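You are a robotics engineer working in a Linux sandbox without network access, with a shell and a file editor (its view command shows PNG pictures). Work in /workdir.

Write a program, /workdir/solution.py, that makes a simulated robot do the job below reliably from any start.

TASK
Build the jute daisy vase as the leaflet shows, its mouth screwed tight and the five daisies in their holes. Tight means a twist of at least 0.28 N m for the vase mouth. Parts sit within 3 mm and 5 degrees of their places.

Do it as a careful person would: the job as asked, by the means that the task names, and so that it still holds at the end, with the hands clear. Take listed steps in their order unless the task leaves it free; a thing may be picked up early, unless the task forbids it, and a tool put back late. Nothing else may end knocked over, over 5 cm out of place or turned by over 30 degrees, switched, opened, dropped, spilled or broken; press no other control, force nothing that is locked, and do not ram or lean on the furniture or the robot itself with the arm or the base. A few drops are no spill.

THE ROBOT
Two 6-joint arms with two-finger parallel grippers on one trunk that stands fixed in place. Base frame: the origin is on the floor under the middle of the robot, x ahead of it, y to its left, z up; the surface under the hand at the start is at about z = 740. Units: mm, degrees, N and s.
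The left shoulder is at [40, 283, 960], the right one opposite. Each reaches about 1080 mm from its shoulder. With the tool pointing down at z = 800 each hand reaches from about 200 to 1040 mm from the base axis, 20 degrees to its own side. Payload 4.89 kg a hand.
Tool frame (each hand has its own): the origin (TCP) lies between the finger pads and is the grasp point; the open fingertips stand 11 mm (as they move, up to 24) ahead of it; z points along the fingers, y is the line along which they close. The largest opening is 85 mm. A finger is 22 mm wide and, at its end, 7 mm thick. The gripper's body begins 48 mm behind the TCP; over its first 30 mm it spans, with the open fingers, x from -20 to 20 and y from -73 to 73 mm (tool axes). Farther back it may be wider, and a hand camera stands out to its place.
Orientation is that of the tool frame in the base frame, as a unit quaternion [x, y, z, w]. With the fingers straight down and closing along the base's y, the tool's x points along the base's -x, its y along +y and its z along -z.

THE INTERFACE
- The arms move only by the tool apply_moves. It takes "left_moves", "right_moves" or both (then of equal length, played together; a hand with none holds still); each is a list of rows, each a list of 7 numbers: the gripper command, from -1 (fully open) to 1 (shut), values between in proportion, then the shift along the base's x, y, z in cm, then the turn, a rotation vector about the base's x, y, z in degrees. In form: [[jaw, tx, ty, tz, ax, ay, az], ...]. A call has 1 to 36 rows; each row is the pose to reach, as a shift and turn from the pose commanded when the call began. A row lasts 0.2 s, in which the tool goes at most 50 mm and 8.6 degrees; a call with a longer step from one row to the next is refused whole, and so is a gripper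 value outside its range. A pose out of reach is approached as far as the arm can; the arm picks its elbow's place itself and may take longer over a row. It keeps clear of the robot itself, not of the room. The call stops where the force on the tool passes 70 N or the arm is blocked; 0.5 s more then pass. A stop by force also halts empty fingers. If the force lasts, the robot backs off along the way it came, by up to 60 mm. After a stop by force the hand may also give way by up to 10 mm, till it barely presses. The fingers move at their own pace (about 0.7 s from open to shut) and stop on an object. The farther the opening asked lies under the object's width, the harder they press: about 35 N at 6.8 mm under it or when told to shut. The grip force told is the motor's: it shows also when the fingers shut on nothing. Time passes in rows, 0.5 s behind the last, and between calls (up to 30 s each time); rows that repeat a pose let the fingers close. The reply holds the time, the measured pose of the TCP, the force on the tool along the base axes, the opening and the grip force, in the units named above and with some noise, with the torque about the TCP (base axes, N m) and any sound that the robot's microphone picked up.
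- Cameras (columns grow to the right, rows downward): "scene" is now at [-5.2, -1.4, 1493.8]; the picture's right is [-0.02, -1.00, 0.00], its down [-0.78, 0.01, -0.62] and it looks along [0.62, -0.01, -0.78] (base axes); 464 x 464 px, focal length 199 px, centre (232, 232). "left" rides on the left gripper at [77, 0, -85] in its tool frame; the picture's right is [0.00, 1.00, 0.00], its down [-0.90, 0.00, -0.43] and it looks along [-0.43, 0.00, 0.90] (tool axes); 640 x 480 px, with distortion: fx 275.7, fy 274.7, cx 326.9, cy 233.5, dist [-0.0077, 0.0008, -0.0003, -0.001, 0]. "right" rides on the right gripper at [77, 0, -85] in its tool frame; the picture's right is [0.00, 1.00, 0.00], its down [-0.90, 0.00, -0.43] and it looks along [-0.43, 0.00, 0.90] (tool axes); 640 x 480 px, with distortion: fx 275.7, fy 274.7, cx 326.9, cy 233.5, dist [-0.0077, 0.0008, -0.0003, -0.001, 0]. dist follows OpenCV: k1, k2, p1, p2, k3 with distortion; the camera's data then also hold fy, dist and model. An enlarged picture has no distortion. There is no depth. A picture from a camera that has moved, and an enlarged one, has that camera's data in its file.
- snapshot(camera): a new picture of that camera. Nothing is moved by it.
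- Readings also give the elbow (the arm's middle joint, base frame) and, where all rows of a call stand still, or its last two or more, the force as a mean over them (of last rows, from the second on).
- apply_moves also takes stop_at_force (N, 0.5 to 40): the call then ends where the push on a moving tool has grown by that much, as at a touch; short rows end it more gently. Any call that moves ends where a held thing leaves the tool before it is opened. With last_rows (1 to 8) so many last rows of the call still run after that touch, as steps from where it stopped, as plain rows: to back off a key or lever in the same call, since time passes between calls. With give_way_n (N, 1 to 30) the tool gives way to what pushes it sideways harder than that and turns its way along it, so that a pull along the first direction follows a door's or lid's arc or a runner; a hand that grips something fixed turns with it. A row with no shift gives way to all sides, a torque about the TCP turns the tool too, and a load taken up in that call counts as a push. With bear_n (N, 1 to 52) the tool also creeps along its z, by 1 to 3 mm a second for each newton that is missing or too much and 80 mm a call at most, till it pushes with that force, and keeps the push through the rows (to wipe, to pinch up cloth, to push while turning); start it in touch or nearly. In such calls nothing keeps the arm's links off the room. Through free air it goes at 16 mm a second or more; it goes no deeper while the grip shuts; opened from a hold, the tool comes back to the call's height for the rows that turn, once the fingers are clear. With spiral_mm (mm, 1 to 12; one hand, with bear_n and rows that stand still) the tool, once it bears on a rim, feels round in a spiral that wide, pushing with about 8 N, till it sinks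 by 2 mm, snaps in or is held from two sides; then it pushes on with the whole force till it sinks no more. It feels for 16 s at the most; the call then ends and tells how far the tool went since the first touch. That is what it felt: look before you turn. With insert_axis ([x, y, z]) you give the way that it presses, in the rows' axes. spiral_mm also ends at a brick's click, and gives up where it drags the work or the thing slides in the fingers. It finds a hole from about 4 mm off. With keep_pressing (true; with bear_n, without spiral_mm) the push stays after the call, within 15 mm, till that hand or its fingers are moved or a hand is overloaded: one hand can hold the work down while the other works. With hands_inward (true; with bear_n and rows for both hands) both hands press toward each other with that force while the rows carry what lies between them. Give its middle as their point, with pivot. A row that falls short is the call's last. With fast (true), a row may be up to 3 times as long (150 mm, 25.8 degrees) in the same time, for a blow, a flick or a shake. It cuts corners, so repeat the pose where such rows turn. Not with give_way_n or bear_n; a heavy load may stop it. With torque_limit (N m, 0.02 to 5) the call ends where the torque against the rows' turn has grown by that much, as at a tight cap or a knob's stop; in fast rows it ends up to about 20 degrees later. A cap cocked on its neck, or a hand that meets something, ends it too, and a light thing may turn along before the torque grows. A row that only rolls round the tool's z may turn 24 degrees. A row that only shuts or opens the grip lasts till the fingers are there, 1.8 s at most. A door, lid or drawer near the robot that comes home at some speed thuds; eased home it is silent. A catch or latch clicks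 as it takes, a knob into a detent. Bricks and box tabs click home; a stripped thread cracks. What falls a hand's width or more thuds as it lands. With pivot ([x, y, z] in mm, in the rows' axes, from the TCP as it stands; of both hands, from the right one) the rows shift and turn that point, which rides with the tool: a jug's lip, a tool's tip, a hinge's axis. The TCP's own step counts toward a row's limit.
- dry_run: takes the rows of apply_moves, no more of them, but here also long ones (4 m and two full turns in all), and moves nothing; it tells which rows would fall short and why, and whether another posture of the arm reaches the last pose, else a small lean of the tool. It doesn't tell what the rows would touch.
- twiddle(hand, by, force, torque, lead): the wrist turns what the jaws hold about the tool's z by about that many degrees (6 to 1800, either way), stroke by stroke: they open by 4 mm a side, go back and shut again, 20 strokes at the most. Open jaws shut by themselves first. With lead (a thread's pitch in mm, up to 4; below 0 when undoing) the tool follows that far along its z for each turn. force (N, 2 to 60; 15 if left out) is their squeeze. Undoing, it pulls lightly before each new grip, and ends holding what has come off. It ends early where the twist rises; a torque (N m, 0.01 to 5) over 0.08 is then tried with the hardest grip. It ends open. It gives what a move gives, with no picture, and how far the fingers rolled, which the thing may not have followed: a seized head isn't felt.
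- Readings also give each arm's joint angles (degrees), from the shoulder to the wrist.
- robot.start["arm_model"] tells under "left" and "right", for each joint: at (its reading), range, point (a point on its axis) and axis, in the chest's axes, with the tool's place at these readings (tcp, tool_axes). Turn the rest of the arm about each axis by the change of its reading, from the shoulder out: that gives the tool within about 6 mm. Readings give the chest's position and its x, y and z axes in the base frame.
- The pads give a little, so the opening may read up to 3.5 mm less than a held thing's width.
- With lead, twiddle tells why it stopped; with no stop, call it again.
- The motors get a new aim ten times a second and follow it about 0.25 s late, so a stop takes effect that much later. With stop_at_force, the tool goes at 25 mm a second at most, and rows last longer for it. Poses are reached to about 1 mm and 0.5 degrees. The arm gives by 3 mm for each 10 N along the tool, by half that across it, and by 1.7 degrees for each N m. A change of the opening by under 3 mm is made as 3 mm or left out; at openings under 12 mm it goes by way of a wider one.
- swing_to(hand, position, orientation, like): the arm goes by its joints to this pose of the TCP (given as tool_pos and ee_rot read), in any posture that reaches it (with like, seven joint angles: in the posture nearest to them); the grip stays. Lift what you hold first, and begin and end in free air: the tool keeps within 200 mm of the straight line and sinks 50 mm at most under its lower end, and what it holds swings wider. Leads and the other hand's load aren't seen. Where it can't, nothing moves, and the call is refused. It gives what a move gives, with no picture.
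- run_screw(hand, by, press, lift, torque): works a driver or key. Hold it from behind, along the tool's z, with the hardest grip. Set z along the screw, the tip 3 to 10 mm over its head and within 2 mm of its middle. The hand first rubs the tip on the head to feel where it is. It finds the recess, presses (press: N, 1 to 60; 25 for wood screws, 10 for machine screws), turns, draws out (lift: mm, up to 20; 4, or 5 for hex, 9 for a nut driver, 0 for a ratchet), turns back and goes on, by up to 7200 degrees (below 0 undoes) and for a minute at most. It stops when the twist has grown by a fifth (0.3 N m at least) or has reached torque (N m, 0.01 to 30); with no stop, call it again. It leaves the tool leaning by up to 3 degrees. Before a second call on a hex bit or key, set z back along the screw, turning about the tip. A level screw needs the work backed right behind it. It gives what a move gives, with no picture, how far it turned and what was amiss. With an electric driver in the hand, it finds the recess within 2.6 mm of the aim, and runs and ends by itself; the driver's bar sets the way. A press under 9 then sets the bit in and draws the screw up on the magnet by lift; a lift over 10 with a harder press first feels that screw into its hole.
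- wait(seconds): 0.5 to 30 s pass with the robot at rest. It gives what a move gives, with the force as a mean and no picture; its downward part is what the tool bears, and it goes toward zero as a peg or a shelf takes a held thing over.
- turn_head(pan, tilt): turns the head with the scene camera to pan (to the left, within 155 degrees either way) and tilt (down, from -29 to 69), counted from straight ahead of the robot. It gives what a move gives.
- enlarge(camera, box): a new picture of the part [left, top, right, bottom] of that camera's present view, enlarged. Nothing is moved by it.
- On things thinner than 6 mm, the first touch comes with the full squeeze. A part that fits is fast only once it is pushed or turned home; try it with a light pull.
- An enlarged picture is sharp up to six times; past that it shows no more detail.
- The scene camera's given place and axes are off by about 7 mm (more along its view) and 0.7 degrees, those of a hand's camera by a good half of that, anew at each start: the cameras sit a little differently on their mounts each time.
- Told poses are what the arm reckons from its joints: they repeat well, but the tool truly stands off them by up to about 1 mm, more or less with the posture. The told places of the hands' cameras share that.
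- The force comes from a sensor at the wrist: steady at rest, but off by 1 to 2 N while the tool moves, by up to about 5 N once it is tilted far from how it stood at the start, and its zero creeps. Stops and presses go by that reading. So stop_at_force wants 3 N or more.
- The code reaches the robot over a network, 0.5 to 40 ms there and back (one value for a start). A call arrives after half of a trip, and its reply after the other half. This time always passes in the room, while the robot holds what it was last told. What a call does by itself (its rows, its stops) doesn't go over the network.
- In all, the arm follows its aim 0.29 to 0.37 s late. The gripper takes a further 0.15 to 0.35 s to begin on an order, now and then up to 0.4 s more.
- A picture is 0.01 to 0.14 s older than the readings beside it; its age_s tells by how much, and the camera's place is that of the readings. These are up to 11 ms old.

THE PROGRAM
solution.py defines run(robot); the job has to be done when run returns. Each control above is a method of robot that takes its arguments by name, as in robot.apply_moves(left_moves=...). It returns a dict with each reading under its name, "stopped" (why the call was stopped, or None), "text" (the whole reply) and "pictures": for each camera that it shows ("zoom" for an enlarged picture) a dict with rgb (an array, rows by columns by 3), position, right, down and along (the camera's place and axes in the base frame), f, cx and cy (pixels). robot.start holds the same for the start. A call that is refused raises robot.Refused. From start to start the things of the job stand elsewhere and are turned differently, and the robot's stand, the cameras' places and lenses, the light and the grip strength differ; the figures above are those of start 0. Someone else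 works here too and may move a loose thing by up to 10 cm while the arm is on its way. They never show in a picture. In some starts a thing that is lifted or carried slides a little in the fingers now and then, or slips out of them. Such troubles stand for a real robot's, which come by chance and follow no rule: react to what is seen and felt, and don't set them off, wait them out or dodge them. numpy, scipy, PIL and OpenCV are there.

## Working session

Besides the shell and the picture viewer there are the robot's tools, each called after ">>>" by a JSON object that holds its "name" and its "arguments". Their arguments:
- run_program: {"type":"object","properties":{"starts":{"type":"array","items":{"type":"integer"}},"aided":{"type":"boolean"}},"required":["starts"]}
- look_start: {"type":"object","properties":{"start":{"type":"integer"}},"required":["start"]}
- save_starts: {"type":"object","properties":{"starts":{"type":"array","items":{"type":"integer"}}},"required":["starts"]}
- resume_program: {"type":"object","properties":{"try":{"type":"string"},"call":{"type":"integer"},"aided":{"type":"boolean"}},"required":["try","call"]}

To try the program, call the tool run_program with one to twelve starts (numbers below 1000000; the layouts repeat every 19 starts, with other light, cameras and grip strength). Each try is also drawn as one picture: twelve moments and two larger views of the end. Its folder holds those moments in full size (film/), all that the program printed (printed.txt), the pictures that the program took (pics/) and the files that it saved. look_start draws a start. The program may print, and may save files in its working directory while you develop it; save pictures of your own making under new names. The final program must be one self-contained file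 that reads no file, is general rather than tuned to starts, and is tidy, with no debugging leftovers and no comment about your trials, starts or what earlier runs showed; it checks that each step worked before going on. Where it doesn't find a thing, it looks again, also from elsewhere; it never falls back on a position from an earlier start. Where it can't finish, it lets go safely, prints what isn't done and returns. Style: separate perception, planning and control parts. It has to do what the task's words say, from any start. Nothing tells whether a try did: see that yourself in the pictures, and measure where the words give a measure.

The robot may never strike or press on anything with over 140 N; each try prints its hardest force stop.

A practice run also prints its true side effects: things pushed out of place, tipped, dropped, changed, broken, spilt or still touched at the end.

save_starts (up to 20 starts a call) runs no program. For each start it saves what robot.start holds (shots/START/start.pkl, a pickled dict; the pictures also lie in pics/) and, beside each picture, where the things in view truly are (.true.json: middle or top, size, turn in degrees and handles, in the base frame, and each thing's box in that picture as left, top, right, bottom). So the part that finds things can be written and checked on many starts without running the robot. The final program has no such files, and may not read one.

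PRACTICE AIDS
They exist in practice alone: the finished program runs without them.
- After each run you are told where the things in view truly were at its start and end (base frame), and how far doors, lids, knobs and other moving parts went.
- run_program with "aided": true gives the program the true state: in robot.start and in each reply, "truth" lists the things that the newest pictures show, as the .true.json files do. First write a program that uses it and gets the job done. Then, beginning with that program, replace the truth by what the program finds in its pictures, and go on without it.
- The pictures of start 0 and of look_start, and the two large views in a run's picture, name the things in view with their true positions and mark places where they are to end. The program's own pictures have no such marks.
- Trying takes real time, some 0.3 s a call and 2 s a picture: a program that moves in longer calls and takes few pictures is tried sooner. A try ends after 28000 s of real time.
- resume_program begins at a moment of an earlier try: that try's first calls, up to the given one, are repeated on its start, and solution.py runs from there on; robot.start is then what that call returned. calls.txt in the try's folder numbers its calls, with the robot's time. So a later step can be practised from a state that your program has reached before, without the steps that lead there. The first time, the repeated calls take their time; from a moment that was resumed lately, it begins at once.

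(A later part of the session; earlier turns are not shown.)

>>> {"name": "run_program", "arguments": {"starts": [1000,1001,1002,1003,1004,1005,1006,1007,1008,1009,1010,1011]}}

```text
start 1000: the program ran to its end; ended at 910 s after 536 calls; force stops 0; side effects: none; picture: runs/051_start1000/film.png
truly, at the start (base frame, mm): green wound ring middle [639.0, 297.0, 758.0], turned -55.0 degrees; cream wound ring middle [728.0, 212.0, 758.0], turned 23.0 degrees; red wound ring middle [798.0, 358.0, 758.0], turned -48.0 degrees; beige wound ring middle [814.0, 248.0, 758.0], turned 14.0 degrees; purple wound ring middle [626.0, 112.0, 758.0], turned 114.0 degrees; five-hole stem block middle [606.0, -130.0, 760.0], turned 55.0 degrees; short twine daisy middle [724.0, -170.0, 764.0], turned -82.0 degrees; short twine daisy middle [757.0, 4.0, 764.0], turned -177.0 degrees; middling twine daisy middle [840.0, 55.0, 753.0], turned 44.0 degrees; middling twine daisy middle [836.0, -151.0, 753.0], turned 126.0 degrees; tall twine daisy middle [763.0, -74.0, 775.0], turned -79.0 degrees; vase mouth middle [746.0, -243.0, 760.0], turned -62.0 degrees; vase foot middle [725.0, 105.0, 812.0], turned -90.0 degrees; project board middle [725.0, 105.0, 756.0], turned -90.0 degrees; vase leaflet middle [974.0, 105.0, 873.0], turned -90.0 degrees
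truly, at the end (base frame, mm): green wound ring middle [725.0, 106.0, 774.0], turned -79.0 degrees; cream wound ring middle [725.0, 105.0, 793.0], turned 12.0 degrees; red wound ring middle [725.0, 106.0, 812.0], turned -70.0 degrees; beige wound ring middle [726.0, 106.0, 831.0], turned 2.0 degrees; purple wound ring middle [725.0, 105.0, 850.0], turned 62.0 degrees; five-hole stem block middle [725.0, 105.0, 889.0], turned -3.0 degrees; short twine daisy middle [723.0, 85.0, 908.0], turned -21.0 degrees; short twine daisy middle [725.0, 123.0, 908.0], turned 51.0 degrees; middling twine daisy middle [707.0, 104.0, 919.0], turned -151.0 degrees; middling twine daisy middle [746.0, 105.0, 919.0], turned -172.0 degrees; tall twine daisy middle [726.0, 105.0, 931.0], turned 11.0 degrees; vase mouth middle [725.0, 105.0, 875.0], turned -124.0 degrees
purple ring: it slipped out of the fingers; looking again.
The mouth is tight: it bore 0.76 N m.
middling white daisy: it slipped out of the fingers; looking again.
The daisies stand within 1.8 mm of their places.
The vase is built.

start 1001: the program ran to its end; ended at 744 s after 451 calls; force stops 0; side effects: none; picture: runs/051_start1001/film.png
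truly, at the start (base frame, mm): green wound ring middle [741.0, 506.0, 754.0], turned 124.0 degrees; cream wound ring middle [825.0, 265.0, 758.0], turned -90.0 degrees; red wound ring middle [824.0, 439.0, 758.0], turned -73.0 degrees; beige wound ring middle [835.0, 356.0, 758.0], turned -7.0 degrees; purple wound ring middle [690.0, 250.0, 758.0], turned -39.0 degrees; five-hole stem block middle [774.0, -151.0, 762.0], turned -77.0 degrees; short twine daisy middle [686.0, 145.0, 764.0], turned -65.0 degrees; short twine daisy middle [882.0, 39.0, 764.0], turned -66.0 degrees; middling twine daisy middle [790.0, 5.0, 758.0], turned -171.0 degrees; middling twine daisy middle [843.0, -238.0, 749.0], turned -100.0 degrees; tall twine daisy middle [901.0, 203.0, 757.0], turned -152.0 degrees; vase mouth middle [653.0, 49.0, 761.0], turned -102.0 degrees; vase foot middle [775.0, 155.0, 812.0], turned -90.0 degrees; project board middle [775.0, 155.0, 756.0], turned -90.0 degrees
truly, at the end (base frame, mm): green wound ring middle [775.0, 155.0, 774.0], turned 81.0 degrees; cream wound ring middle [775.0, 155.0, 793.0], turned -103.0 degrees; red wound ring middle [775.0, 155.0, 812.0], turned -101.0 degrees; beige wound ring middle [775.0, 156.0, 831.0], turned -36.0 degrees; purple wound ring middle [775.0, 156.0, 850.0], turned -63.0 degrees; five-hole stem block middle [775.0, 155.0, 889.0], turned -90.0 degrees; short twine daisy middle [774.0, 135.0, 908.0], turned -20.0 degrees; short twine daisy middle [775.0, 175.0, 908.0], turned 11.0 degrees; middling twine daisy middle [755.0, 157.0, 919.0], turned 174.0 degrees; middling twine daisy middle [793.0, 156.0, 919.0], turned 176.0 degrees; tall twine daisy middle [774.0, 156.0, 931.0], turned 111.0 degrees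; vase mouth middle [775.0, 155.0, 875.0], turned -156.0 degrees
The mouth is tight: it bore 0.94 N m.
stem block: it has been moved; looking again.
The daisies stand within 2.5 mm of their places.
The vase is built.

start 1002: the program ran to its end; ended at 629 s after 402 calls; force stops 0; side effects: none; picture: runs/051_start1002/film.png
truly, at the start (base frame, mm): green wound ring middle [681.0, 135.0, 758.0], turned -155.0 degrees; cream wound ring middle [819.0, 86.0, 758.0], turned -101.0 degrees; red wound ring middle [694.0, 255.0, 758.0], turned 145.0 degrees; beige wound ring middle [825.0, -16.0, 758.0], turned 8.0 degrees; purple wound ring middle [801.0, 258.0, 758.0], turned -23.0 degrees; five-hole stem block middle [629.0, -146.0, 762.0], turned -115.0 degrees; short twine daisy middle [725.0, -350.0, 763.0], turned -147.0 degrees; short twine daisy middle [779.0, -149.0, 780.0], turned -90.0 degrees; middling twine daisy middle [723.0, -140.0, 758.0], turned -39.0 degrees; middling twine daisy middle [830.0, -379.0, 753.0], turned -13.0 degrees; tall twine daisy middle [779.0, -245.0, 803.0], turned -90.0 degrees; vase mouth middle [635.0, -34.0, 764.0], turned -84.0 degrees; vase foot middle [725.0, -45.0, 812.0], turned -90.0 degrees; project board middle [725.0, -45.0, 756.0], turned -90.0 degrees
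truly, at the end (base frame, mm): green wound ring middle [725.0, -45.0, 774.0], turned -168.0 degrees; cream wound ring middle [725.0, -45.0, 793.0], turned -120.0 degrees; red wound ring middle [726.0, -45.0, 812.0], turned 117.0 degrees; beige wound ring middle [724.0, -45.0, 831.0], turned -1.0 degrees; purple wound ring middle [726.0, -44.0, 850.0], turned -56.0 degrees; five-hole stem block middle [725.0, -45.0, 889.0], turned -90.0 degrees; short twine daisy middle [725.0, -64.0, 908.0], turned 173.0 degrees; short twine daisy middle [726.0, -25.0, 908.0], turned 180.0 degrees; middling twine daisy middle [746.0, -44.0, 919.0], turned -166.0 degrees; middling twine daisy middle [705.0, -44.0, 919.0], turned 136.0 degrees; tall twine daisy middle [725.0, -43.0, 931.0], turned -41.0 degrees; vase mouth middle [725.0, -45.0, 875.0], turned -147.0 degrees
truly, parts that move: light switch rocker turns from -7 (shut) to 7 (open) degrees: 7 at the start, 7 to 7 on the way, 7 at the end
The mouth is tight: it bore 0.85 N m.
The daisies stand within 1.6 mm of their places.
The vase is built.

start 1003: the program ran to its end; ended at 732 s after 451 calls; force stops 0; side effects: none; picture: runs/051_start1003/film.png
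truly, at the start (base frame, mm): green wound ring middle [616.0, 108.0, 758.0], turned 1.0 degrees; cream wound ring middle [824.0, 82.0, 758.0], turned 15.0 degrees; red wound ring middle [604.0, 293.0, 756.0], turned 91.0 degrees; beige wound ring middle [765.0, 255.0, 758.0], turned -90.0 degrees; purple wound ring middle [792.0, 326.0, 758.0], turned -124.0 degrees; five-hole stem block middle [661.0, -192.0, 762.0], turned 94.0 degrees; short twine daisy middle [706.0, -288.0, 753.0], turned -6.0 degrees; short twine daisy middle [780.0, -50.0, 779.0], turned -90.0 degrees; middling twine daisy middle [834.0, -60.0, 753.0], turned 136.0 degrees; middling twine daisy middle [783.0, -284.0, 753.0], turned -53.0 degrees; tall twine daisy middle [751.0, -157.0, 774.0], turned -116.0 degrees; vase mouth middle [682.0, -42.0, 764.0], turned 169.0 degrees; vase foot middle [725.0, 55.0, 812.0], turned -90.0 degrees; project board middle [725.0, 55.0, 756.0], turned -90.0 degrees
truly, at the end (base frame, mm): green wound ring middle [725.0, 55.0, 774.0], turned -9.0 degrees; cream wound ring middle [726.0, 55.0, 793.0], turned 9.0 degrees; red wound ring middle [726.0, 55.0, 812.0], turned 64.0 degrees; beige wound ring middle [725.0, 56.0, 831.0], turned -110.0 degrees; purple wound ring middle [725.0, 55.0, 850.0], turned -149.0 degrees; five-hole stem block middle [724.0, 54.0, 889.0], turned 90.0 degrees; short twine daisy middle [725.0, 35.0, 908.0], turned -53.0 degrees; short twine daisy middle [724.0, 73.0, 908.0], turned -15.0 degrees; middling twine daisy middle [704.0, 56.0, 919.0], turned 136.0 degrees; middling twine daisy middle [743.0, 56.0, 919.0], turned -167.0 degrees; tall twine daisy middle [723.0, 54.0, 931.0], turned 170.0 degrees; vase mouth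 middle [725.0, 55.0, 875.0], turned 108.0 degrees
purple ring: it has been moved; looking again.
The mouth is tight: it bore 0.82 N m.
The daisies stand within 2.2 mm of their places.
The vase is built.

start 1004: the program ran to its end; ended at 795 s after 478 calls; force stops 0; side effects: none; picture: runs/051_start1004/film.png
truly, at the start (base frame, mm): green wound ring middle [677.0, 307.0, 758.0], turned 123.0 degrees; cream wound ring middle [679.0, 92.0, 758.0], turned -102.0 degrees; red wound ring middle [585.0, 275.0, 758.0], turned -90.0 degrees; beige wound ring middle [665.0, 205.0, 758.0], turned -90.0 degrees; purple wound ring middle [530.0, 123.0, 758.0], turned 110.0 degrees; five-hole stem block middle [569.0, -175.0, 762.0], turned 84.0 degrees; short twine daisy middle [734.0, -285.0, 754.0], turned 147.0 degrees; short twine daisy middle [734.0, -20.0, 754.0], turned 60.0 degrees; middling twine daisy middle [667.0, -74.0, 758.0], turned 134.0 degrees; middling twine daisy middle [661.0, -336.0, 753.0], turned 45.0 degrees; tall twine daisy middle [740.0, -129.0, 757.0], turned -159.0 degrees; vase mouth middle [551.0, -89.0, 764.0], turned -176.0 degrees; vase foot middle [625.0, 5.0, 812.0], turned -90.0 degrees; project board middle [625.0, 5.0, 756.0], turned -90.0 degrees; vase leaflet middle [909.0, 93.0, 873.0], turned -96.0 degrees
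truly, at the end (base frame, mm): green wound ring middle [625.0, 6.0, 774.0], turned 90.0 degrees; cream wound ring middle [624.0, 6.0, 793.0], turned -116.0 degrees; red wound ring middle [625.0, 5.0, 812.0], turned -119.0 degrees; beige wound ring middle [625.0, 5.0, 831.0], turned -118.0 degrees; purple wound ring middle [625.0, 6.0, 850.0], turned 86.0 degrees; five-hole stem block middle [625.0, 5.0, 889.0], turned 90.0 degrees; short twine daisy middle [626.0, -13.0, 908.0], turned 5.0 degrees; short twine daisy middle [626.0, 23.0, 908.0], turned 20.0 degrees; middling twine daisy middle [607.0, 7.0, 919.0], turned 137.0 degrees; middling twine daisy middle [646.0, 6.0, 919.0], turned 162.0 degrees; tall twine daisy middle [625.0, 5.0, 931.0], turned 122.0 degrees; vase mouth middle [625.0, 5.0, 875.0], turned 121.0 degrees
truly, parts that move: light switch rocker turns from -7 (shut) to 7 (open) degrees: 7 at the start, 7 to 7 on the way, 7 at the end
The mouth is tight: it bore 0.79 N m.
stem block: it has been moved; looking again.
stem block: it does not sit in its place; looking again.
middling white daisy: it slipped out of the fingers; looking again.
The daisies stand within 2.4 mm of their places.
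The vase is built.

start 1005: the program ran to its end; ended at 737 s after 459 calls; force stops 0; side effects: none; picture: runs/051_start1005/film.png
truly, at the start (base frame, mm): green wound ring middle [648.0, 350.0, 758.0], turned -29.0 degrees; cream wound ring middle [764.0, 263.0, 758.0], turned -15.0 degrees; red wound ring middle [731.0, 481.0, 758.0], turned -90.0 degrees; beige wound ring middle [765.0, 355.0, 758.0], turned -90.0 degrees; purple wound ring middle [645.0, 267.0, 758.0], turned -168.0 degrees; five-hole stem block middle [637.0, -100.0, 762.0], turned -12.0 degrees; short twine daisy middle [743.0, -233.0, 749.0], turned -119.0 degrees; short twine daisy middle [825.0, -22.0, 764.0], turned -14.0 degrees; middling twine daisy middle [748.0, -108.0, 758.0], turned -180.0 degrees; tall twine daisy middle [731.0, -43.0, 761.0], turned 178.0 degrees; vase mouth middle [675.0, 40.0, 764.0], turned -90.0 degrees; vase foot middle [725.0, 155.0, 812.0], turned -90.0 degrees; project board middle [725.0, 155.0, 756.0], turned -90.0 degrees
truly, at the end (base frame, mm): green wound ring middle [724.0, 155.0, 774.0], turned -49.0 degrees; cream wound ring middle [724.0, 156.0, 793.0], turned -29.0 degrees; red wound ring middle [724.0, 155.0, 812.0], turned -125.0 degrees; beige wound ring middle [725.0, 155.0, 831.0], turned -117.0 degrees; purple wound ring middle [725.0, 155.0, 850.0], turned 172.0 degrees; five-hole stem block middle [725.0, 155.0, 889.0], turned 0.0 degrees; short twine daisy middle [724.0, 176.0, 908.0], turned 165.0 degrees; short twine daisy middle [725.0, 136.0, 908.0], turned 168.0 degrees; middling twine daisy middle [745.0, 154.0, 919.0], turned -41.0 degrees; middling twine daisy middle [705.0, 156.0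, 919.0], turned 26.0 degrees; tall twine daisy middle [724.0, 153.0, 931.0], turned 18.0 degrees; vase mouth middle [725.0, 155.0, 875.0], turned -149.0 degrees
The mouth is tight: it bore 0.80 N m.
The daisies stand within 2.3 mm of their places.
The vase is built.

start 1006: the program ran to its end; ended at 1008 s after 561 calls; force stops 0; side effects: none; picture: runs/051_start1006/film.png
truly, at the start (base frame, mm): green wound ring middle [743.0, 142.0, 758.0], turned 25.0 degrees; cream wound ring middle [876.0, 218.0, 758.0], turned 92.0 degrees; red wound ring middle [675.0, 273.0, 758.0], turned 123.0 degrees; beige wound ring middle [865.0, 89.0, 758.0], turned 86.0 degrees; purple wound ring middle [684.0, 24.0, 758.0], turned 73.0 degrees; five-hole stem block middle [739.0, -145.0, 762.0], turned 148.0 degrees; short twine daisy middle [873.0, -261.0, 764.0], turned -169.0 degrees; short twine daisy middle [875.0, 15.0, 756.0], turned 36.0 degrees; middling twine daisy middle [898.0, -66.0, 754.0], turned -65.0 degrees; middling twine daisy middle [667.0, -200.0, 754.0], turned 101.0 degrees; tall twine daisy middle [799.0, -43.0, 761.0], turned 128.0 degrees; vase mouth middle [725.0, -60.0, 764.0], turned -90.0 degrees; vase foot middle [775.0, 55.0, 812.0], turned -90.0 degrees; project board middle [775.0, 55.0, 756.0], turned -90.0 degrees
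truly, at the end (base frame, mm): green wound ring middle [775.0, 55.0, 774.0], turned 21.0 degrees; cream wound ring middle [776.0, 55.0, 793.0], turned 78.0 degrees; red wound ring middle [775.0, 55.0, 812.0], turned 98.0 degrees; beige wound ring middle [775.0, 56.0, 831.0], turned 75.0 degrees; purple wound ring middle [776.0, 55.0, 850.0], turned 59.0 degrees; five-hole stem block middle [775.0, 56.0, 889.0], turned -89.0 degrees; short twine daisy middle [777.0, 37.0, 908.0], turned -133.0 degrees; short twine daisy middle [775.0, 75.0, 908.0], turned 105.0 degrees; middling twine daisy middle [758.0, 57.0, 919.0], turned 142.0 degrees; middling twine daisy middle [794.0, 58.0, 919.0], turned 168.0 degrees; tall twine daisy middle [799.0, -43.0, 761.0], turned 128.0 degrees; vase mouth middle [775.0, 55.0, 875.0], turned -147.0 degrees
The mouth is tight: it bore 0.83 N m.
short red daisy: it slipped out of the fingers; looking again.
tall pink daisy: there is no room to grasp it; looking again.
tall pink daisy: there is no room to grasp it; looking again.
tall pink daisy: there is no room to grasp it; looking again.
tall pink daisy: there is no room to grasp it; looking again.
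tall pink daisy: there is no room to grasp it; looking again.
tall pink daisy: there is no room to grasp it; looking again.
tall pink daisy: there is no room to grasp it; looking again.
tall pink daisy: there is no room to grasp it; looking again.
Stopped, as the tall pink daisy could not be built in. Not built in: tall pink daisy.

start 1007: the program ran to its end; ended at 855 s after 516 calls; force stops 0; side effects: none; picture: runs/051_start1007/film.png
truly, at the start (base frame, mm): green wound ring middle [570.0, 66.0, 758.0], turned -9.0 degrees; cream wound ring middle [702.0, 185.0, 758.0], turned 89.0 degrees; red wound ring middle [595.0, 287.0, 758.0], turned -134.0 degrees; beige wound ring middle [769.0, 263.0, 758.0], turned -133.0 degrees; purple wound ring middle [750.0, 343.0, 758.0], turned -89.0 degrees; five-hole stem block middle [570.0, -192.0, 762.0], turned -164.0 degrees; short twine daisy middle [743.0, -329.0, 749.0], turned 133.0 degrees; short twine daisy middle [771.0, 28.0, 764.0], turned -154.0 degrees; middling twine daisy middle [764.0, -63.0, 788.0], turned -104.0 degrees; middling twine daisy middle [697.0, -205.0, 758.0], turned 3.0 degrees; tall twine daisy middle [729.0, -146.0, 803.0], turned -90.0 degrees; vase mouth middle [579.0, -42.0, 764.0], turned 10.0 degrees; vase foot middle [675.0, 55.0, 812.0], turned -90.0 degrees; project board middle [675.0, 55.0, 756.0], turned -90.0 degrees
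truly, at the end (base frame, mm): green wound ring middle [675.0, 55.0, 774.0], turned -23.0 degrees; cream wound ring middle [675.0, 55.0, 793.0], turned 74.0 degrees; red wound ring middle [675.0, 55.0, 812.0], turned -164.0 degrees; beige wound ring middle [675.0, 55.0, 831.0], turned -167.0 degrees; purple wound ring middle [674.0, 55.0, 850.0], turned -126.0 degrees; five-hole stem block middle [674.0, 55.0, 889.0], turned -180.0 degrees; short twine daisy middle [675.0, 37.0, 908.0], turned -102.0 degrees; short twine daisy middle [673.0, 74.0, 908.0], turned -74.0 degrees; middling twine daisy middle [656.0, 54.0, 919.0], turned -56.0 degrees; middling twine daisy middle [693.0, 56.0, 919.0], turned -38.0 degrees; tall twine daisy middle [675.0, 56.0, 931.0], turned -179.0 degrees; vase mouth middle [675.0, 55.0, 875.0], turned -52.0 degrees
The mouth is tight: it bore 0.80 N m.
short red daisy: it is not where it was; looking again.
middling white daisy: it is not where it was; looking again.
The daisies stand within 1.8 mm of their places.
The vase is built.

start 1008: the program ran to its end; ended at 775 s after 457 calls; force stops 0; side effects: none; picture: runs/051_start1008/film.png
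truly, at the start (base frame, mm): green wound ring middle [641.0, 265.0, 758.0], turned 101.0 degrees; cream wound ring middle [813.0, 134.0, 758.0], turned -165.0 degrees; red wound ring middle [783.0, 366.0, 758.0], turned -129.0 degrees; beige wound ring middle [765.0, 255.0, 758.0], turned -90.0 degrees; purple wound ring middle [742.0, 448.0, 749.0], turned -175.0 degrees; five-hole stem block middle [667.0, -188.0, 762.0], turned -23.0 degrees; short twine daisy middle [636.0, 27.0, 764.0], turned -21.0 degrees; short twine daisy middle [743.0, -92.0, 764.0], turned 175.0 degrees; middling twine daisy middle [843.0, 200.0, 753.0], turned 161.0 degrees; middling twine daisy middle [791.0, -330.0, 749.0], turned 178.0 degrees; tall twine daisy middle [868.0, -72.0, 757.0], turned -132.0 degrees; vase mouth middle [675.0, -60.0, 764.0], turned -90.0 degrees; vase foot middle [725.0, 55.0, 812.0], turned -90.0 degrees; project board middle [725.0, 55.0, 756.0], turned -90.0 degrees
truly, at the end (base frame, mm): green wound ring middle [725.0, 54.0, 774.0], turned 75.0 degrees; cream wound ring middle [726.0, 55.0, 793.0], turned -170.0 degrees; red wound ring middle [725.0, 55.0, 812.0], turned -154.0 degrees; beige wound ring middle [725.0, 56.0, 831.0], turned -117.0 degrees; purple wound ring middle [725.0, 55.0, 850.0], turned 143.0 degrees; five-hole stem block middle [725.0, 55.0, 889.0], turned -2.0 degrees; short twine daisy middle [726.0, 75.0, 908.0], turned 163.0 degrees; short twine daisy middle [725.0, 35.0, 908.0], turned 167.0 degrees; middling twine daisy middle [705.0, 54.0, 919.0], turned 48.0 degrees; middling twine daisy middle [745.0, 56.0, 919.0], turned 172.0 degrees; tall twine daisy middle [723.0, 53.0, 931.0], turned -92.0 degrees; vase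 mouth middle [725.0, 55.0, 875.0], turned -151.0 degrees
green ring: it slipped out of the fingers; looking again.
The mouth is tight: it bore 0.90 N m.
The daisies stand within 2.7 mm of their places.
The vase is built.

start 1009: the program ran to its end; ended at 670 s after 432 calls; force stops 0; side effects: none; picture: runs/051_start1009/film.png
truly, at the start (base frame, mm): green wound ring middle [674.0, 236.0, 758.0], turned -16.0 degrees; cream wound ring middle [875.0, 95.0, 758.0], turned 83.0 degrees; red wound ring middle [747.0, 358.0, 758.0], turned -23.0 degrees; beige wound ring middle [775.0, 245.0, 758.0], turned -170.0 degrees; purple wound ring middle [725.0, 165.0, 758.0], turned -90.0 degrees; five-hole stem block middle [675.0, 88.0, 762.0], turned 49.0 degrees; short twine daisy middle [732.0, -45.0, 764.0], turned 26.0 degrees; short twine daisy middle [860.0, 172.0, 764.0], turned 151.0 degrees; middling twine daisy middle [770.0, -122.0, 758.0], turned -169.0 degrees; middling twine daisy middle [863.0, -312.0, 753.0], turned 166.0 degrees; tall twine daisy middle [921.0, -127.0, 752.0], turned -36.0 degrees; vase mouth middle [794.0, -285.0, 761.0], turned -2.0 degrees; vase foot middle [775.0, 55.0, 812.0], turned -90.0 degrees; project board middle [775.0, 55.0, 756.0], turned -90.0 degrees
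truly, at the end (base frame, mm): green wound ring middle [776.0, 56.0, 774.0], turned -27.0 degrees; cream wound ring middle [776.0, 55.0, 793.0], turned 78.0 degrees; red wound ring middle [775.0, 56.0, 812.0], turned -47.0 degrees; beige wound ring middle [775.0, 56.0, 831.0], turned 173.0 degrees; purple wound ring middle [775.0, 54.0, 850.0], turned -105.0 degrees; five-hole stem block middle [775.0, 54.0, 889.0], turned 1.0 degrees; short twine daisy middle [774.0, 35.0, 908.0], turned 171.0 degrees; short twine daisy middle [774.0, 73.0, 908.0], turned 2.0 degrees; middling twine daisy middle [796.0, 56.0, 919.0], turned -164.0 degrees; middling twine daisy middle [756.0, 55.0, 919.0], turned -59.0 degrees; tall twine daisy middle [774.0, 54.0, 931.0], turned 13.0 degrees; vase mouth middle [775.0, 55.0, 875.0], turned -34.0 degrees
truly, parts that move: light switch rocker turns from -7 (shut) to 7 (open) degrees: 7 at the start, 7 to 7 on the way, 7 at the end
The mouth is tight: it bore 0.99 N m.
middling white daisy: it is not where it was; looking again.
The daisies stand within 2.0 mm of their places.
The vase is built.

start 1010: the program ran to its end; ended at 865 s after 486 calls; force stops 0; side effects: none; picture: runs/051_start1010/film.png
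truly, at the start (base frame, mm): green wound ring middle [524.0, 130.0, 758.0], turned 75.0 degrees; cream wound ring middle [608.0, -154.0, 758.0], turned 27.0 degrees; red wound ring middle [633.0, 239.0, 758.0], turned -136.0 degrees; beige wound ring middle [665.0, 155.0, 758.0], turned -90.0 degrees; purple wound ring middle [718.0, 228.0, 758.0], turned 88.0 degrees; five-hole stem block middle [616.0, -281.0, 762.0], turned -68.0 degrees; short twine daisy middle [543.0, -238.0, 764.0], turned 95.0 degrees; short twine daisy middle [768.0, -17.0, 749.0], turned -85.0 degrees; middling twine daisy middle [768.0, -90.0, 779.0], turned -102.0 degrees; middling twine daisy middle [709.0, -398.0, 749.0], turned 72.0 degrees; tall twine daisy middle [729.0, -94.0, 761.0], turned -171.0 degrees; vase mouth middle [619.0, -433.0, 755.0], turned -71.0 degrees; vase foot middle [625.0, -45.0, 812.0], turned -90.0 degrees; project board middle [625.0, -45.0, 756.0], turned -90.0 degrees
truly, at the end (base frame, mm): green wound ring middle [625.0, -44.0, 774.0], turned 52.0 degrees; cream wound ring middle [625.0, -44.0, 793.0], turned 30.0 degrees; red wound ring middle [625.0, -44.0, 812.0], turned -173.0 degrees; beige wound ring middle [625.0, -45.0, 831.0], turned -121.0 degrees; purple wound ring middle [625.0, -45.0, 850.0], turned 54.0 degrees; five-hole stem block middle [624.0, -45.0, 889.0], turned 3.0 degrees; short twine daisy middle [623.0, -26.0, 908.0], turned 159.0 degrees; short twine daisy middle [626.0, -64.0, 908.0], turned 35.0 degrees; middling twine daisy middle [603.0, -44.0, 919.0], turned -107.0 degrees; middling twine daisy middle [642.0, -43.0, 919.0], turned -169.0 degrees; tall twine daisy middle [623.0, -44.0, 931.0], turned 3.0 degrees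; vase mouth middle [625.0, -45.0, 875.0], turned -90.0 degrees
vase mouth: it has been moved; looking again.
The mouth is tight: it bore 0.82 N m.
middling white daisy: it is not where it was; looking again.
The daisies stand within 3.1 mm of their places.
The vase is built.

start 1011: the program ran to its end; ended at 1235 s after 727 calls; force stops 0; side effects: none; picture: runs/051_start1011/film.png
truly, at the start (base frame, mm): green wound ring middle [660.0, 381.0, 758.0], turned -33.0 degrees; cream wound ring middle [720.0, 201.0, 758.0], turned 122.0 degrees; red wound ring middle [547.0, 319.0, 758.0], turned -69.0 degrees; beige wound ring middle [665.0, 305.0, 758.0], turned -90.0 degrees; purple wound ring middle [538.0, 172.0, 758.0], turned -121.0 degrees; five-hole stem block middle [617.0, -251.0, 757.0], turned -102.0 degrees; short twine daisy middle [737.0, -193.0, 754.0], turned 127.0 degrees; short twine daisy middle [771.0, 221.0, 768.0], turned -101.0 degrees; middling twine daisy middle [759.0, 28.0, 753.0], turned -137.0 degrees; middling twine daisy middle [698.0, -280.0, 749.0], turned -85.0 degrees; tall twine daisy middle [623.0, -18.0, 761.0], turned 19.0 degrees; vase mouth middle [555.0, 1.0, 764.0], turned 115.0 degrees; vase foot middle [625.0, 105.0, 812.0], turned -90.0 degrees; project board middle [625.0, 105.0, 756.0], turned -90.0 degrees
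truly, at the end (base frame, mm): green wound ring middle [626.0, 105.0, 774.0], turned -70.0 degrees; cream wound ring middle [624.0, 105.0, 793.0], turned 102.0 degrees; red wound ring middle [624.0, 105.0, 812.0], turned -99.0 degrees; beige wound ring middle [625.0, 105.0, 831.0], turned -123.0 degrees; purple wound ring middle [625.0, 105.0, 850.0], turned -137.0 degrees; five-hole stem block middle [624.0, 105.0, 889.0], turned -90.0 degrees; short twine daisy middle [625.0, 85.0, 908.0], turned 101.0 degrees; short twine daisy middle [625.0, 124.0, 908.0], turned -165.0 degrees; middling twine daisy middle [607.0, 106.0, 919.0], turned -44.0 degrees; middling twine daisy middle [645.0, 103.0, 919.0], turned -14.0 degrees; tall twine daisy middle [625.0, 107.0, 931.0], turned -135.0 degrees; vase mouth middle [625.0, 105.0, 875.0], turned 53.0 degrees
The mouth is tight: it bore 0.83 N m.
short red daisy: it does not go in; looking again.
short red daisy: it slipped out of the fingers; looking again.
short red daisy: it slipped out of the fingers; looking again.
short red daisy: it does not sit in its place; looking again.
The daisies stand within 2.0 mm of their places.
The vase is built.
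```

View /workdir/runs/051_start1006/film.png

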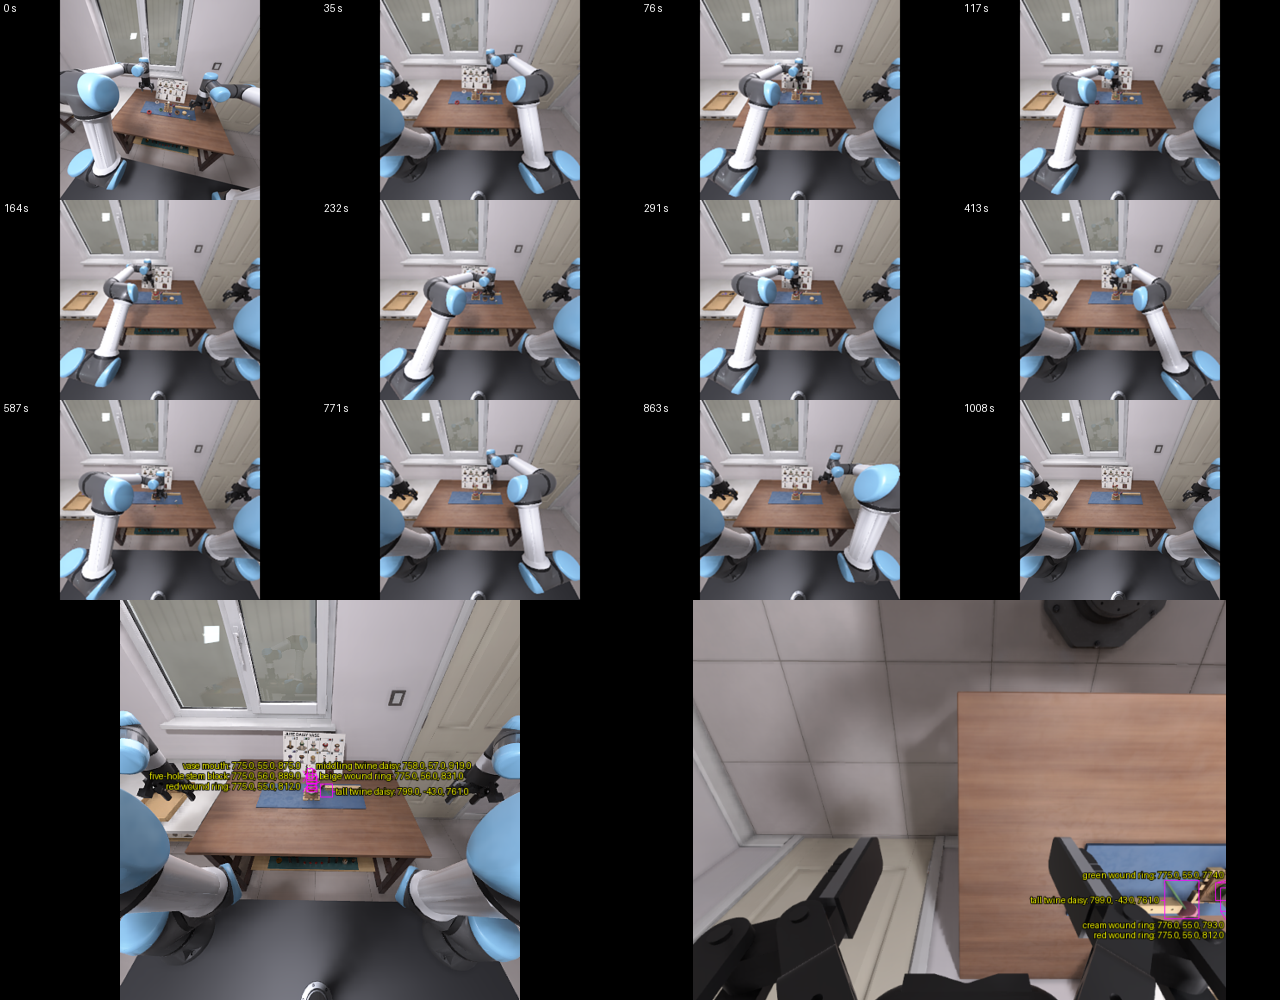

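```bash
cd /workdir; cat src/52_grasps.py
```

```text
# ======================================================================================
# Planning: grasps and places
# ======================================================================================

APPROACH = 38.0
TIP_DEPTHS = {"ring": (6, 3), "mouth": (5, 2), "block": (-3.5, -6), "daisy": (8, 5, 2.5)}


@dataclass
class Grasp:
    side: int
    tool: Pose
    width: float
    opening: float
    slant: float         # from the tool's z to the part's downward axis, toward the camera's side
    cost: float


@dataclass
class Plan:
    grasp: Grasp
    builds: bool         # else the part is only put down where it can be taken better


def grip_ways(kind, any_way):
    """The tool's slant and twist against the part, with the sites for the fingertips that go with them.

    A site is the width gripped, a height on the part's axis, depth and slide of the tips from there, and a cost.
    """
    body = kind.bodies[0]
    sites = [(2 * body.radius, (body.low + body.high) / 2, depth, 0, 0.4 * k)
             for k, depth in enumerate(TIP_DEPTHS["ring" if any_way and kind is BLOCK else kind.shape])]
    if any_way and kind.shape == "daisy":
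        stem = kind.bodies[1]
        sites += [(2 * stem.radius, height, depth, slide, 1 + 0.01 * abs(height) + 0.1 * abs(slide))
                  for height in (-22, stem.low + 12) for depth, slide in ((4, 0), (2, -6), (2, 6))]
        faces = [(body.high - body.low, 0, -4.5, slide, 1.5 + 0.1 * abs(slide)) for slide in (0, -5, 5)]
        yield from ((90, twist, faces) for twist in (90, -90))
    yield from ((slant, 0, sites) for slant in range(-180, 180, 10))


def slant_cost(kind, slant, any_way):
    """How badly a grasp at this slant suits building the part in, or putting it down."""
    if any_way and kind.shape == "daisy":
        return ((abs(slant) - 80) / 45) ** 2 if 20 <= abs(slant) <= 140 else np.inf
    if any_way:
        off = min(abs(slant), 180 - abs(slant)) if kind.shape == "ring" else abs(slant)
        return (off / 45) ** 2 if off <= 150 else np.inf
    if kind.shape == "daisy":
        return ((slant - 50) / 25) ** 2 if 20 <= slant <= 80 else np.inf
    return (slant / 12) ** 2 if abs(slant) <= 30 else np.inf


def grasps(world, side, part, any_way, near=None):
    """The grasps that have room, the best first."""
    kind, options = part.kind, []
    base = frame(-part.pose.axis, Z if abs(part.pose.axis[2]) < 0.99 else X)
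    failed = [grasp for grasp in world.failed if grasp.side == side and norm(grasp.tool.pos - part.pose.pos) < 100]
    spins = range(0, 360, 30 if any_way and abs(part.pose.axis[2]) > 0.9 else 10)
    for (slant, twist, sites), spin in product(grip_ways(kind, any_way), spins):
        rot = base @ turn(Z, spin) @ turn(Y, -slant) @ turn(Z, twist)
        lean, bank = np.degrees([np.arccos(np.clip(-rot[2, 2], -1, 1)), np.arcsin(np.clip(rot[2, 1], -1, 1))])
        cost = slant_cost(kind, slant, any_way) + (lean / 45) ** 2 + (bank / 20) ** 2
        if lean > 62 or abs(bank) > 42 or cost == np.inf:
            continue
        alike = sum(np.exp(-(turn_between(rot, grasp.tool.rot) / 30) ** 2) for grasp in failed)
        if alike > 1.3:
            continue
        cost += 0.7 * len(failed) + 2 * alike + (turn_between(rot, near.rot) / 60 if near else 0)
        for (width, height, depth, slide, extra), spare in product(sites, (16, 9)):
            tool = Pose(part.pose(height * Z) + rot @ [slide, 0, depth - tip_ahead(width)], rot)
            options.append(Grasp(side, tool, width, width + spare, slant, cost + extra + 0.6 * (spare < 16)))
    if not options:
        return []
    posture = Posture(side, [grasp.tool for grasp in options])
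    for grasp, roll, stretch in zip(options, posture.roll, posture.stretch):
        grasp.cost += (abs(roll) / 150) ** 4 + (stretch / 790) ** 12
    options = [grasp for grasp, ok in zip(options, posture.reachable) if ok]
    for backed, shut in ((0, True), (0, False), (12, False), (APPROACH, False)):
        kept = []
        for gap in {grasp.width if shut else grasp.opening for grasp in options}:
            group = [grasp for grasp in options if (grasp.width if shut else grasp.opening) == gap]
            posture = Posture(side, [grasp.tool @ Pose(-backed * Z) for grasp in group])
            rows = clearances(world, posture, gap, [part] if shut else [])
            for grasp, row, ok in zip(group, rows, posture.reachable):
                if ok and row.min() > 1.2:
                    grasp.cost += (backed == 0) * 3 * np.exp(-row / 2.5).sum()
                    kept.append(grasp)
        options = kept
    return sorted(options, key=lambda grasp: grasp.cost)


def free_seat(world, step):
    """Where this step's part is to sit; of two free holes, the one that its twin would reach worse."""
    base = world.base_of(step)
    seats = [base.pose @ Pose(place) for place in step.places]
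    taken = [part.pose(part.kind.bottom * Z) for part in world.built if part.kind is step.kind]
    seats = [seat for seat in seats if all(norm((seat.pos - tip)[:2]) > 10 for tip in taken)]
    side = RIGHT if any(part.kind is step.kind and part.pose.pos[1] < 0 for part in world.loose) else LEFT
    return max(seats, key=lambda seat: norm(seat.pos - shoulder(side)))


def final_seat(world, step):
    """Where this step's part sits in the end; the mouth is first set on its thread."""
    return free_seat(world, step).shifted(-THREAD_LENGTH * (step.kind is MOUTH) * Z)


def hover_shift(world, kind, seat, tool):
    """From the seat to where the held part and what it goes on can be seen in one picture."""
    up = (world.vase_top() + 9 - seat.pos[2] - kind.bottom) * Z
    if kind.shape == "daisy":
        return up
    return up + 6 * Z - unit(at_height(tool.rot[:, 0], 0)) * (kind.radius + (34 if kind is BLOCK else 20))


def widest_pass(world, seat):
    """The shift off a hole at which a stem passes best between the heads that stand over it."""
    shifts = plane_grid(np.zeros(3), (3, 3), 0.5).reshape(-1, 3)
    lines = at_height(seat.pos, world.vase_top()) + shifts[:, None] - np.arange(0, 40, 3)[:, None] * Z
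    return shifts[np.argmax(np.minimum(world.distance(lines).min(1), 4.5) - 0.2 * norm(shifts))]


def lowest_stand(world, side, tool, gap):
    """How far above this pose the hand has to stay for want of room."""
    lifts = np.arange(0, 70, 1.0)
    free = room(world, side, [tool.shifted(lift * Z) for lift in lifts], gap) > 2.5
    return lifts[free][0] if free.any() else np.inf


def seat_spin(world, side, held, seat, roll, margin):
    """The seat turned about its axis as suits the hand best, or None. held is in the tool frame."""
    kind = held.kind
    options = [seat @ Pose(rot=turn(Z, spin)) for spin in range(0, 360, 90 if kind is BLOCK else 10)]
    tools = [option @ held.pose.inverse() for option in options]
    posture = Posture(side, tools)
    costs = np.abs(posture.roll - roll) / 200 + (np.abs(posture.roll) / 150) ** 4
    if kind.shape == "daisy":
        off_side = angle_between(posture.rot[:, :, 1], side * X)
        costs += np.where(off_side < 45, (off_side / 20) ** 2, np.inf)
    costs[~posture.reachable] = np.inf
    best, least = None, np.inf
    for k in np.argsort(costs):
        if costs[k] >= least:
            break
        tool = tools[k]
        low = tool.shifted(max(0, world.post.pose.pos[2] - 50 - seat.pos[2]) * Z) if kind.shape == "ring" else tool
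        way_in = [low.shifted(2 * Z), low.shifted(12 * Z), tool.shifted(hover_shift(world, kind, seat, tool))]
        free = min(room(world, side, way_in, 2 * kind.radius - 6 * kind.soft).min(),
                   room(world, side, [way_in[0], low @ Pose(-APPROACH * Z)], 2 * kind.radius + 8).min())
        cost = costs[k] + 0.6 * max(5 - free, 0)
        if free > margin and cost < least:
            best, least = options[k], cost
    return best


def stray(daisy, centred, height):
    """How far sideways a daisy is, at a height of its own, from its place in a block that sits dead centre."""
    return at_height(daisy.pose(height * Z) - nearest_place(centred, daisy).pos, 0)


def tipping(side, daisy, centred):
    """Two tool poses between which one open finger tips a daisy toward its place; None if that is of no use."""
    kind, pivot = daisy.kind, daisy.kind.bottom + HOLE_DEPTH / 2
    off, hole = stray(daisy, centred, kind.middle), stray(daisy, centred, pivot)

    def miss(way):
        return norm(off + way * (way @ (hole - off) + HOLE_SLOPE * (kind.middle - pivot)))

    way = min((centred.rot @ way for way in (Y, -Y, X, -X)[:4 if kind is TALL else 2]), key=miss)
    if norm(off) < 2.3 or miss(way) > norm(off) - 0.4:
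        return None
    outward = 0.4 * at_height(daisy.pose(pivot * Z) - centred.pos, 0)     # past the head of the tall one
    ahead = way @ (hole - stray(daisy, centred, 0)) - 0.75 * HOLE_SLOPE * pivot - kind.radius + MAX_GAP / 2
    pos = daisy.pose.pos + outward + ahead * way + (tip_ahead(MAX_GAP) - 3) * Z
    tools = [Pose(pos, frame(-Z, np.cross(Z, sign * way))) for sign in (1, -1)]
    end = tools[np.argmin(np.abs(Posture(side, tools).roll))]
    return end.shifted(-16 * way), end


def free_spots(world, kind):
    """Level spots with much room around them that both hands reach."""
    spots = world.grounded(world.board(plane_grid([-60, 0, 0], (150, 300), 20.0).reshape(-1, 3)))
    beyond = (np.abs(world.board.local(spots)[:, :2]) - BOARD.high[:2]).max(1)
    size = max(kind.radius, (kind.top - kind.bottom) / 2)
    space = world.distances(spots + 12 * Z)[1:].min(0) - size
    stretch = np.max([Posture(side, [Pose(spot, DOWN) for spot in spots]).stretch for side in (LEFT, RIGHT)], 0)
    worth = np.minimum(space, 75) - 0.3 * np.maximum(stretch - 700, 0) - 0.04 * norm(spots - world.board.pos)
    worth -= 999 * (np.abs(beyond) < size + 8)
    for _ in range(3):
        spot = spots[np.argmax(worth)]
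        worth -= 999 * (norm(spots - spot) < 50)
        yield spot


def rest_tilts(kind, handy):
    """How far a part's axis is off the upright when it lies handy for building in, or just anyhow."""
    if kind.shape == "daisy":
        stem = kind.bodies[1]
        return [np.degrees(np.arctan2(stem.high - stem.low, kind.radius - stem.radius)) if handy else 40]
    return [0, 180][:1 + (kind.shape == "ring")] if handy else [90]


def laid(kind, spot, axis):
    """The pose in which a part with its axis this way touches a level spot."""
    hull = np.vstack(Part(kind, Pose(rot=frame(axis))).hulls())
    return Pose(spot - at_height((hull.min(0) + hull.max(0)) / 2, hull[:, 2].min() - 0.5), frame(axis))


def rest_poses(world, side, held, width, handy):
    """Poses in which the held part can be put down or let drop a little, the best first."""
    kind = held.kind
    axes = [turn(Z, yaw) @ turn(Y, tilt) @ Z for tilt in rest_tilts(kind, handy) for yaw in range(0, 360, 30)]
    for drop, spot in product((0, 4, 10), free_spots(world, kind)):
        lying = [laid(kind, spot + drop * Z, axis) for axis in np.unique(np.round(axes, 6) + 0.0, axis=0)]
        options = [pose @ Pose(rot=turn(Z, spin)) for pose in lying for spin in range(0, 360, 15)]
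        tools = [option @ held.pose.inverse() for option in options]
        posture = Posture(side, tools)
        lean = angle_between(posture.rot[:, :, 2], -Z)
        costs = (lean / 45) ** 2 + (posture.rot[:, 2, 1] / 0.2) ** 2 + (posture.roll / 150) ** 4
        order = [k for k in np.argsort(costs) if posture.reachable[k] and lean[k] < 65 and costs[k] < 9][:30]
        if order:
            free = np.min([room(world, side, [tools[k] for k in order], gap) for gap in (width, width + 12)], 0)
            if free.max() > 1.5:
                yield options[order[np.argmax(free > 1.5)]]


def first_distinct(options, count):
    """The first grasps of the list that differ in slant, width or depth."""
    distinct = {}
    for grasp in options:
        distinct.setdefault((grasp.slant, grasp.width, round(grasp.tool.pos[2] / 4)), grasp)
    return list(distinct.values())[:count]


def plan_move(world, step, part, sides, near=None):
    """How to build a part in; if it can't be taken so, how to put it down where it can, or can be turned over."""
    others = replace(world, loose=[other for other in world.loose if other is not part])
    for builds in (True, False) if step else (False,):
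        options = [grasp for side in sides for grasp in first_distinct(grasps(world, side, part, not builds, near), 25)]
        options.sort(key=lambda grasp: grasp.cost + 0.5 * sides.index(grasp.side))
        for handy, grasp in product((True, False)[:2 - builds], options):
            held, side = Part(part.kind, grasp.tool.inverse() @ part.pose), grasp.side
            if builds:
                goal = seat_spin(others, side, held, free_seat(others, step), Posture(side, [grasp.tool]).roll[0], 2.5)
            else:
                goal = next(rest_poses(others, side, held, grasp.width, handy), None)
            if goal is not None and can_get_to(world, side, grasp.tool @ Pose(-APPROACH * Z), grasp.opening):
                return Plan(grasp, builds)
    return None
```

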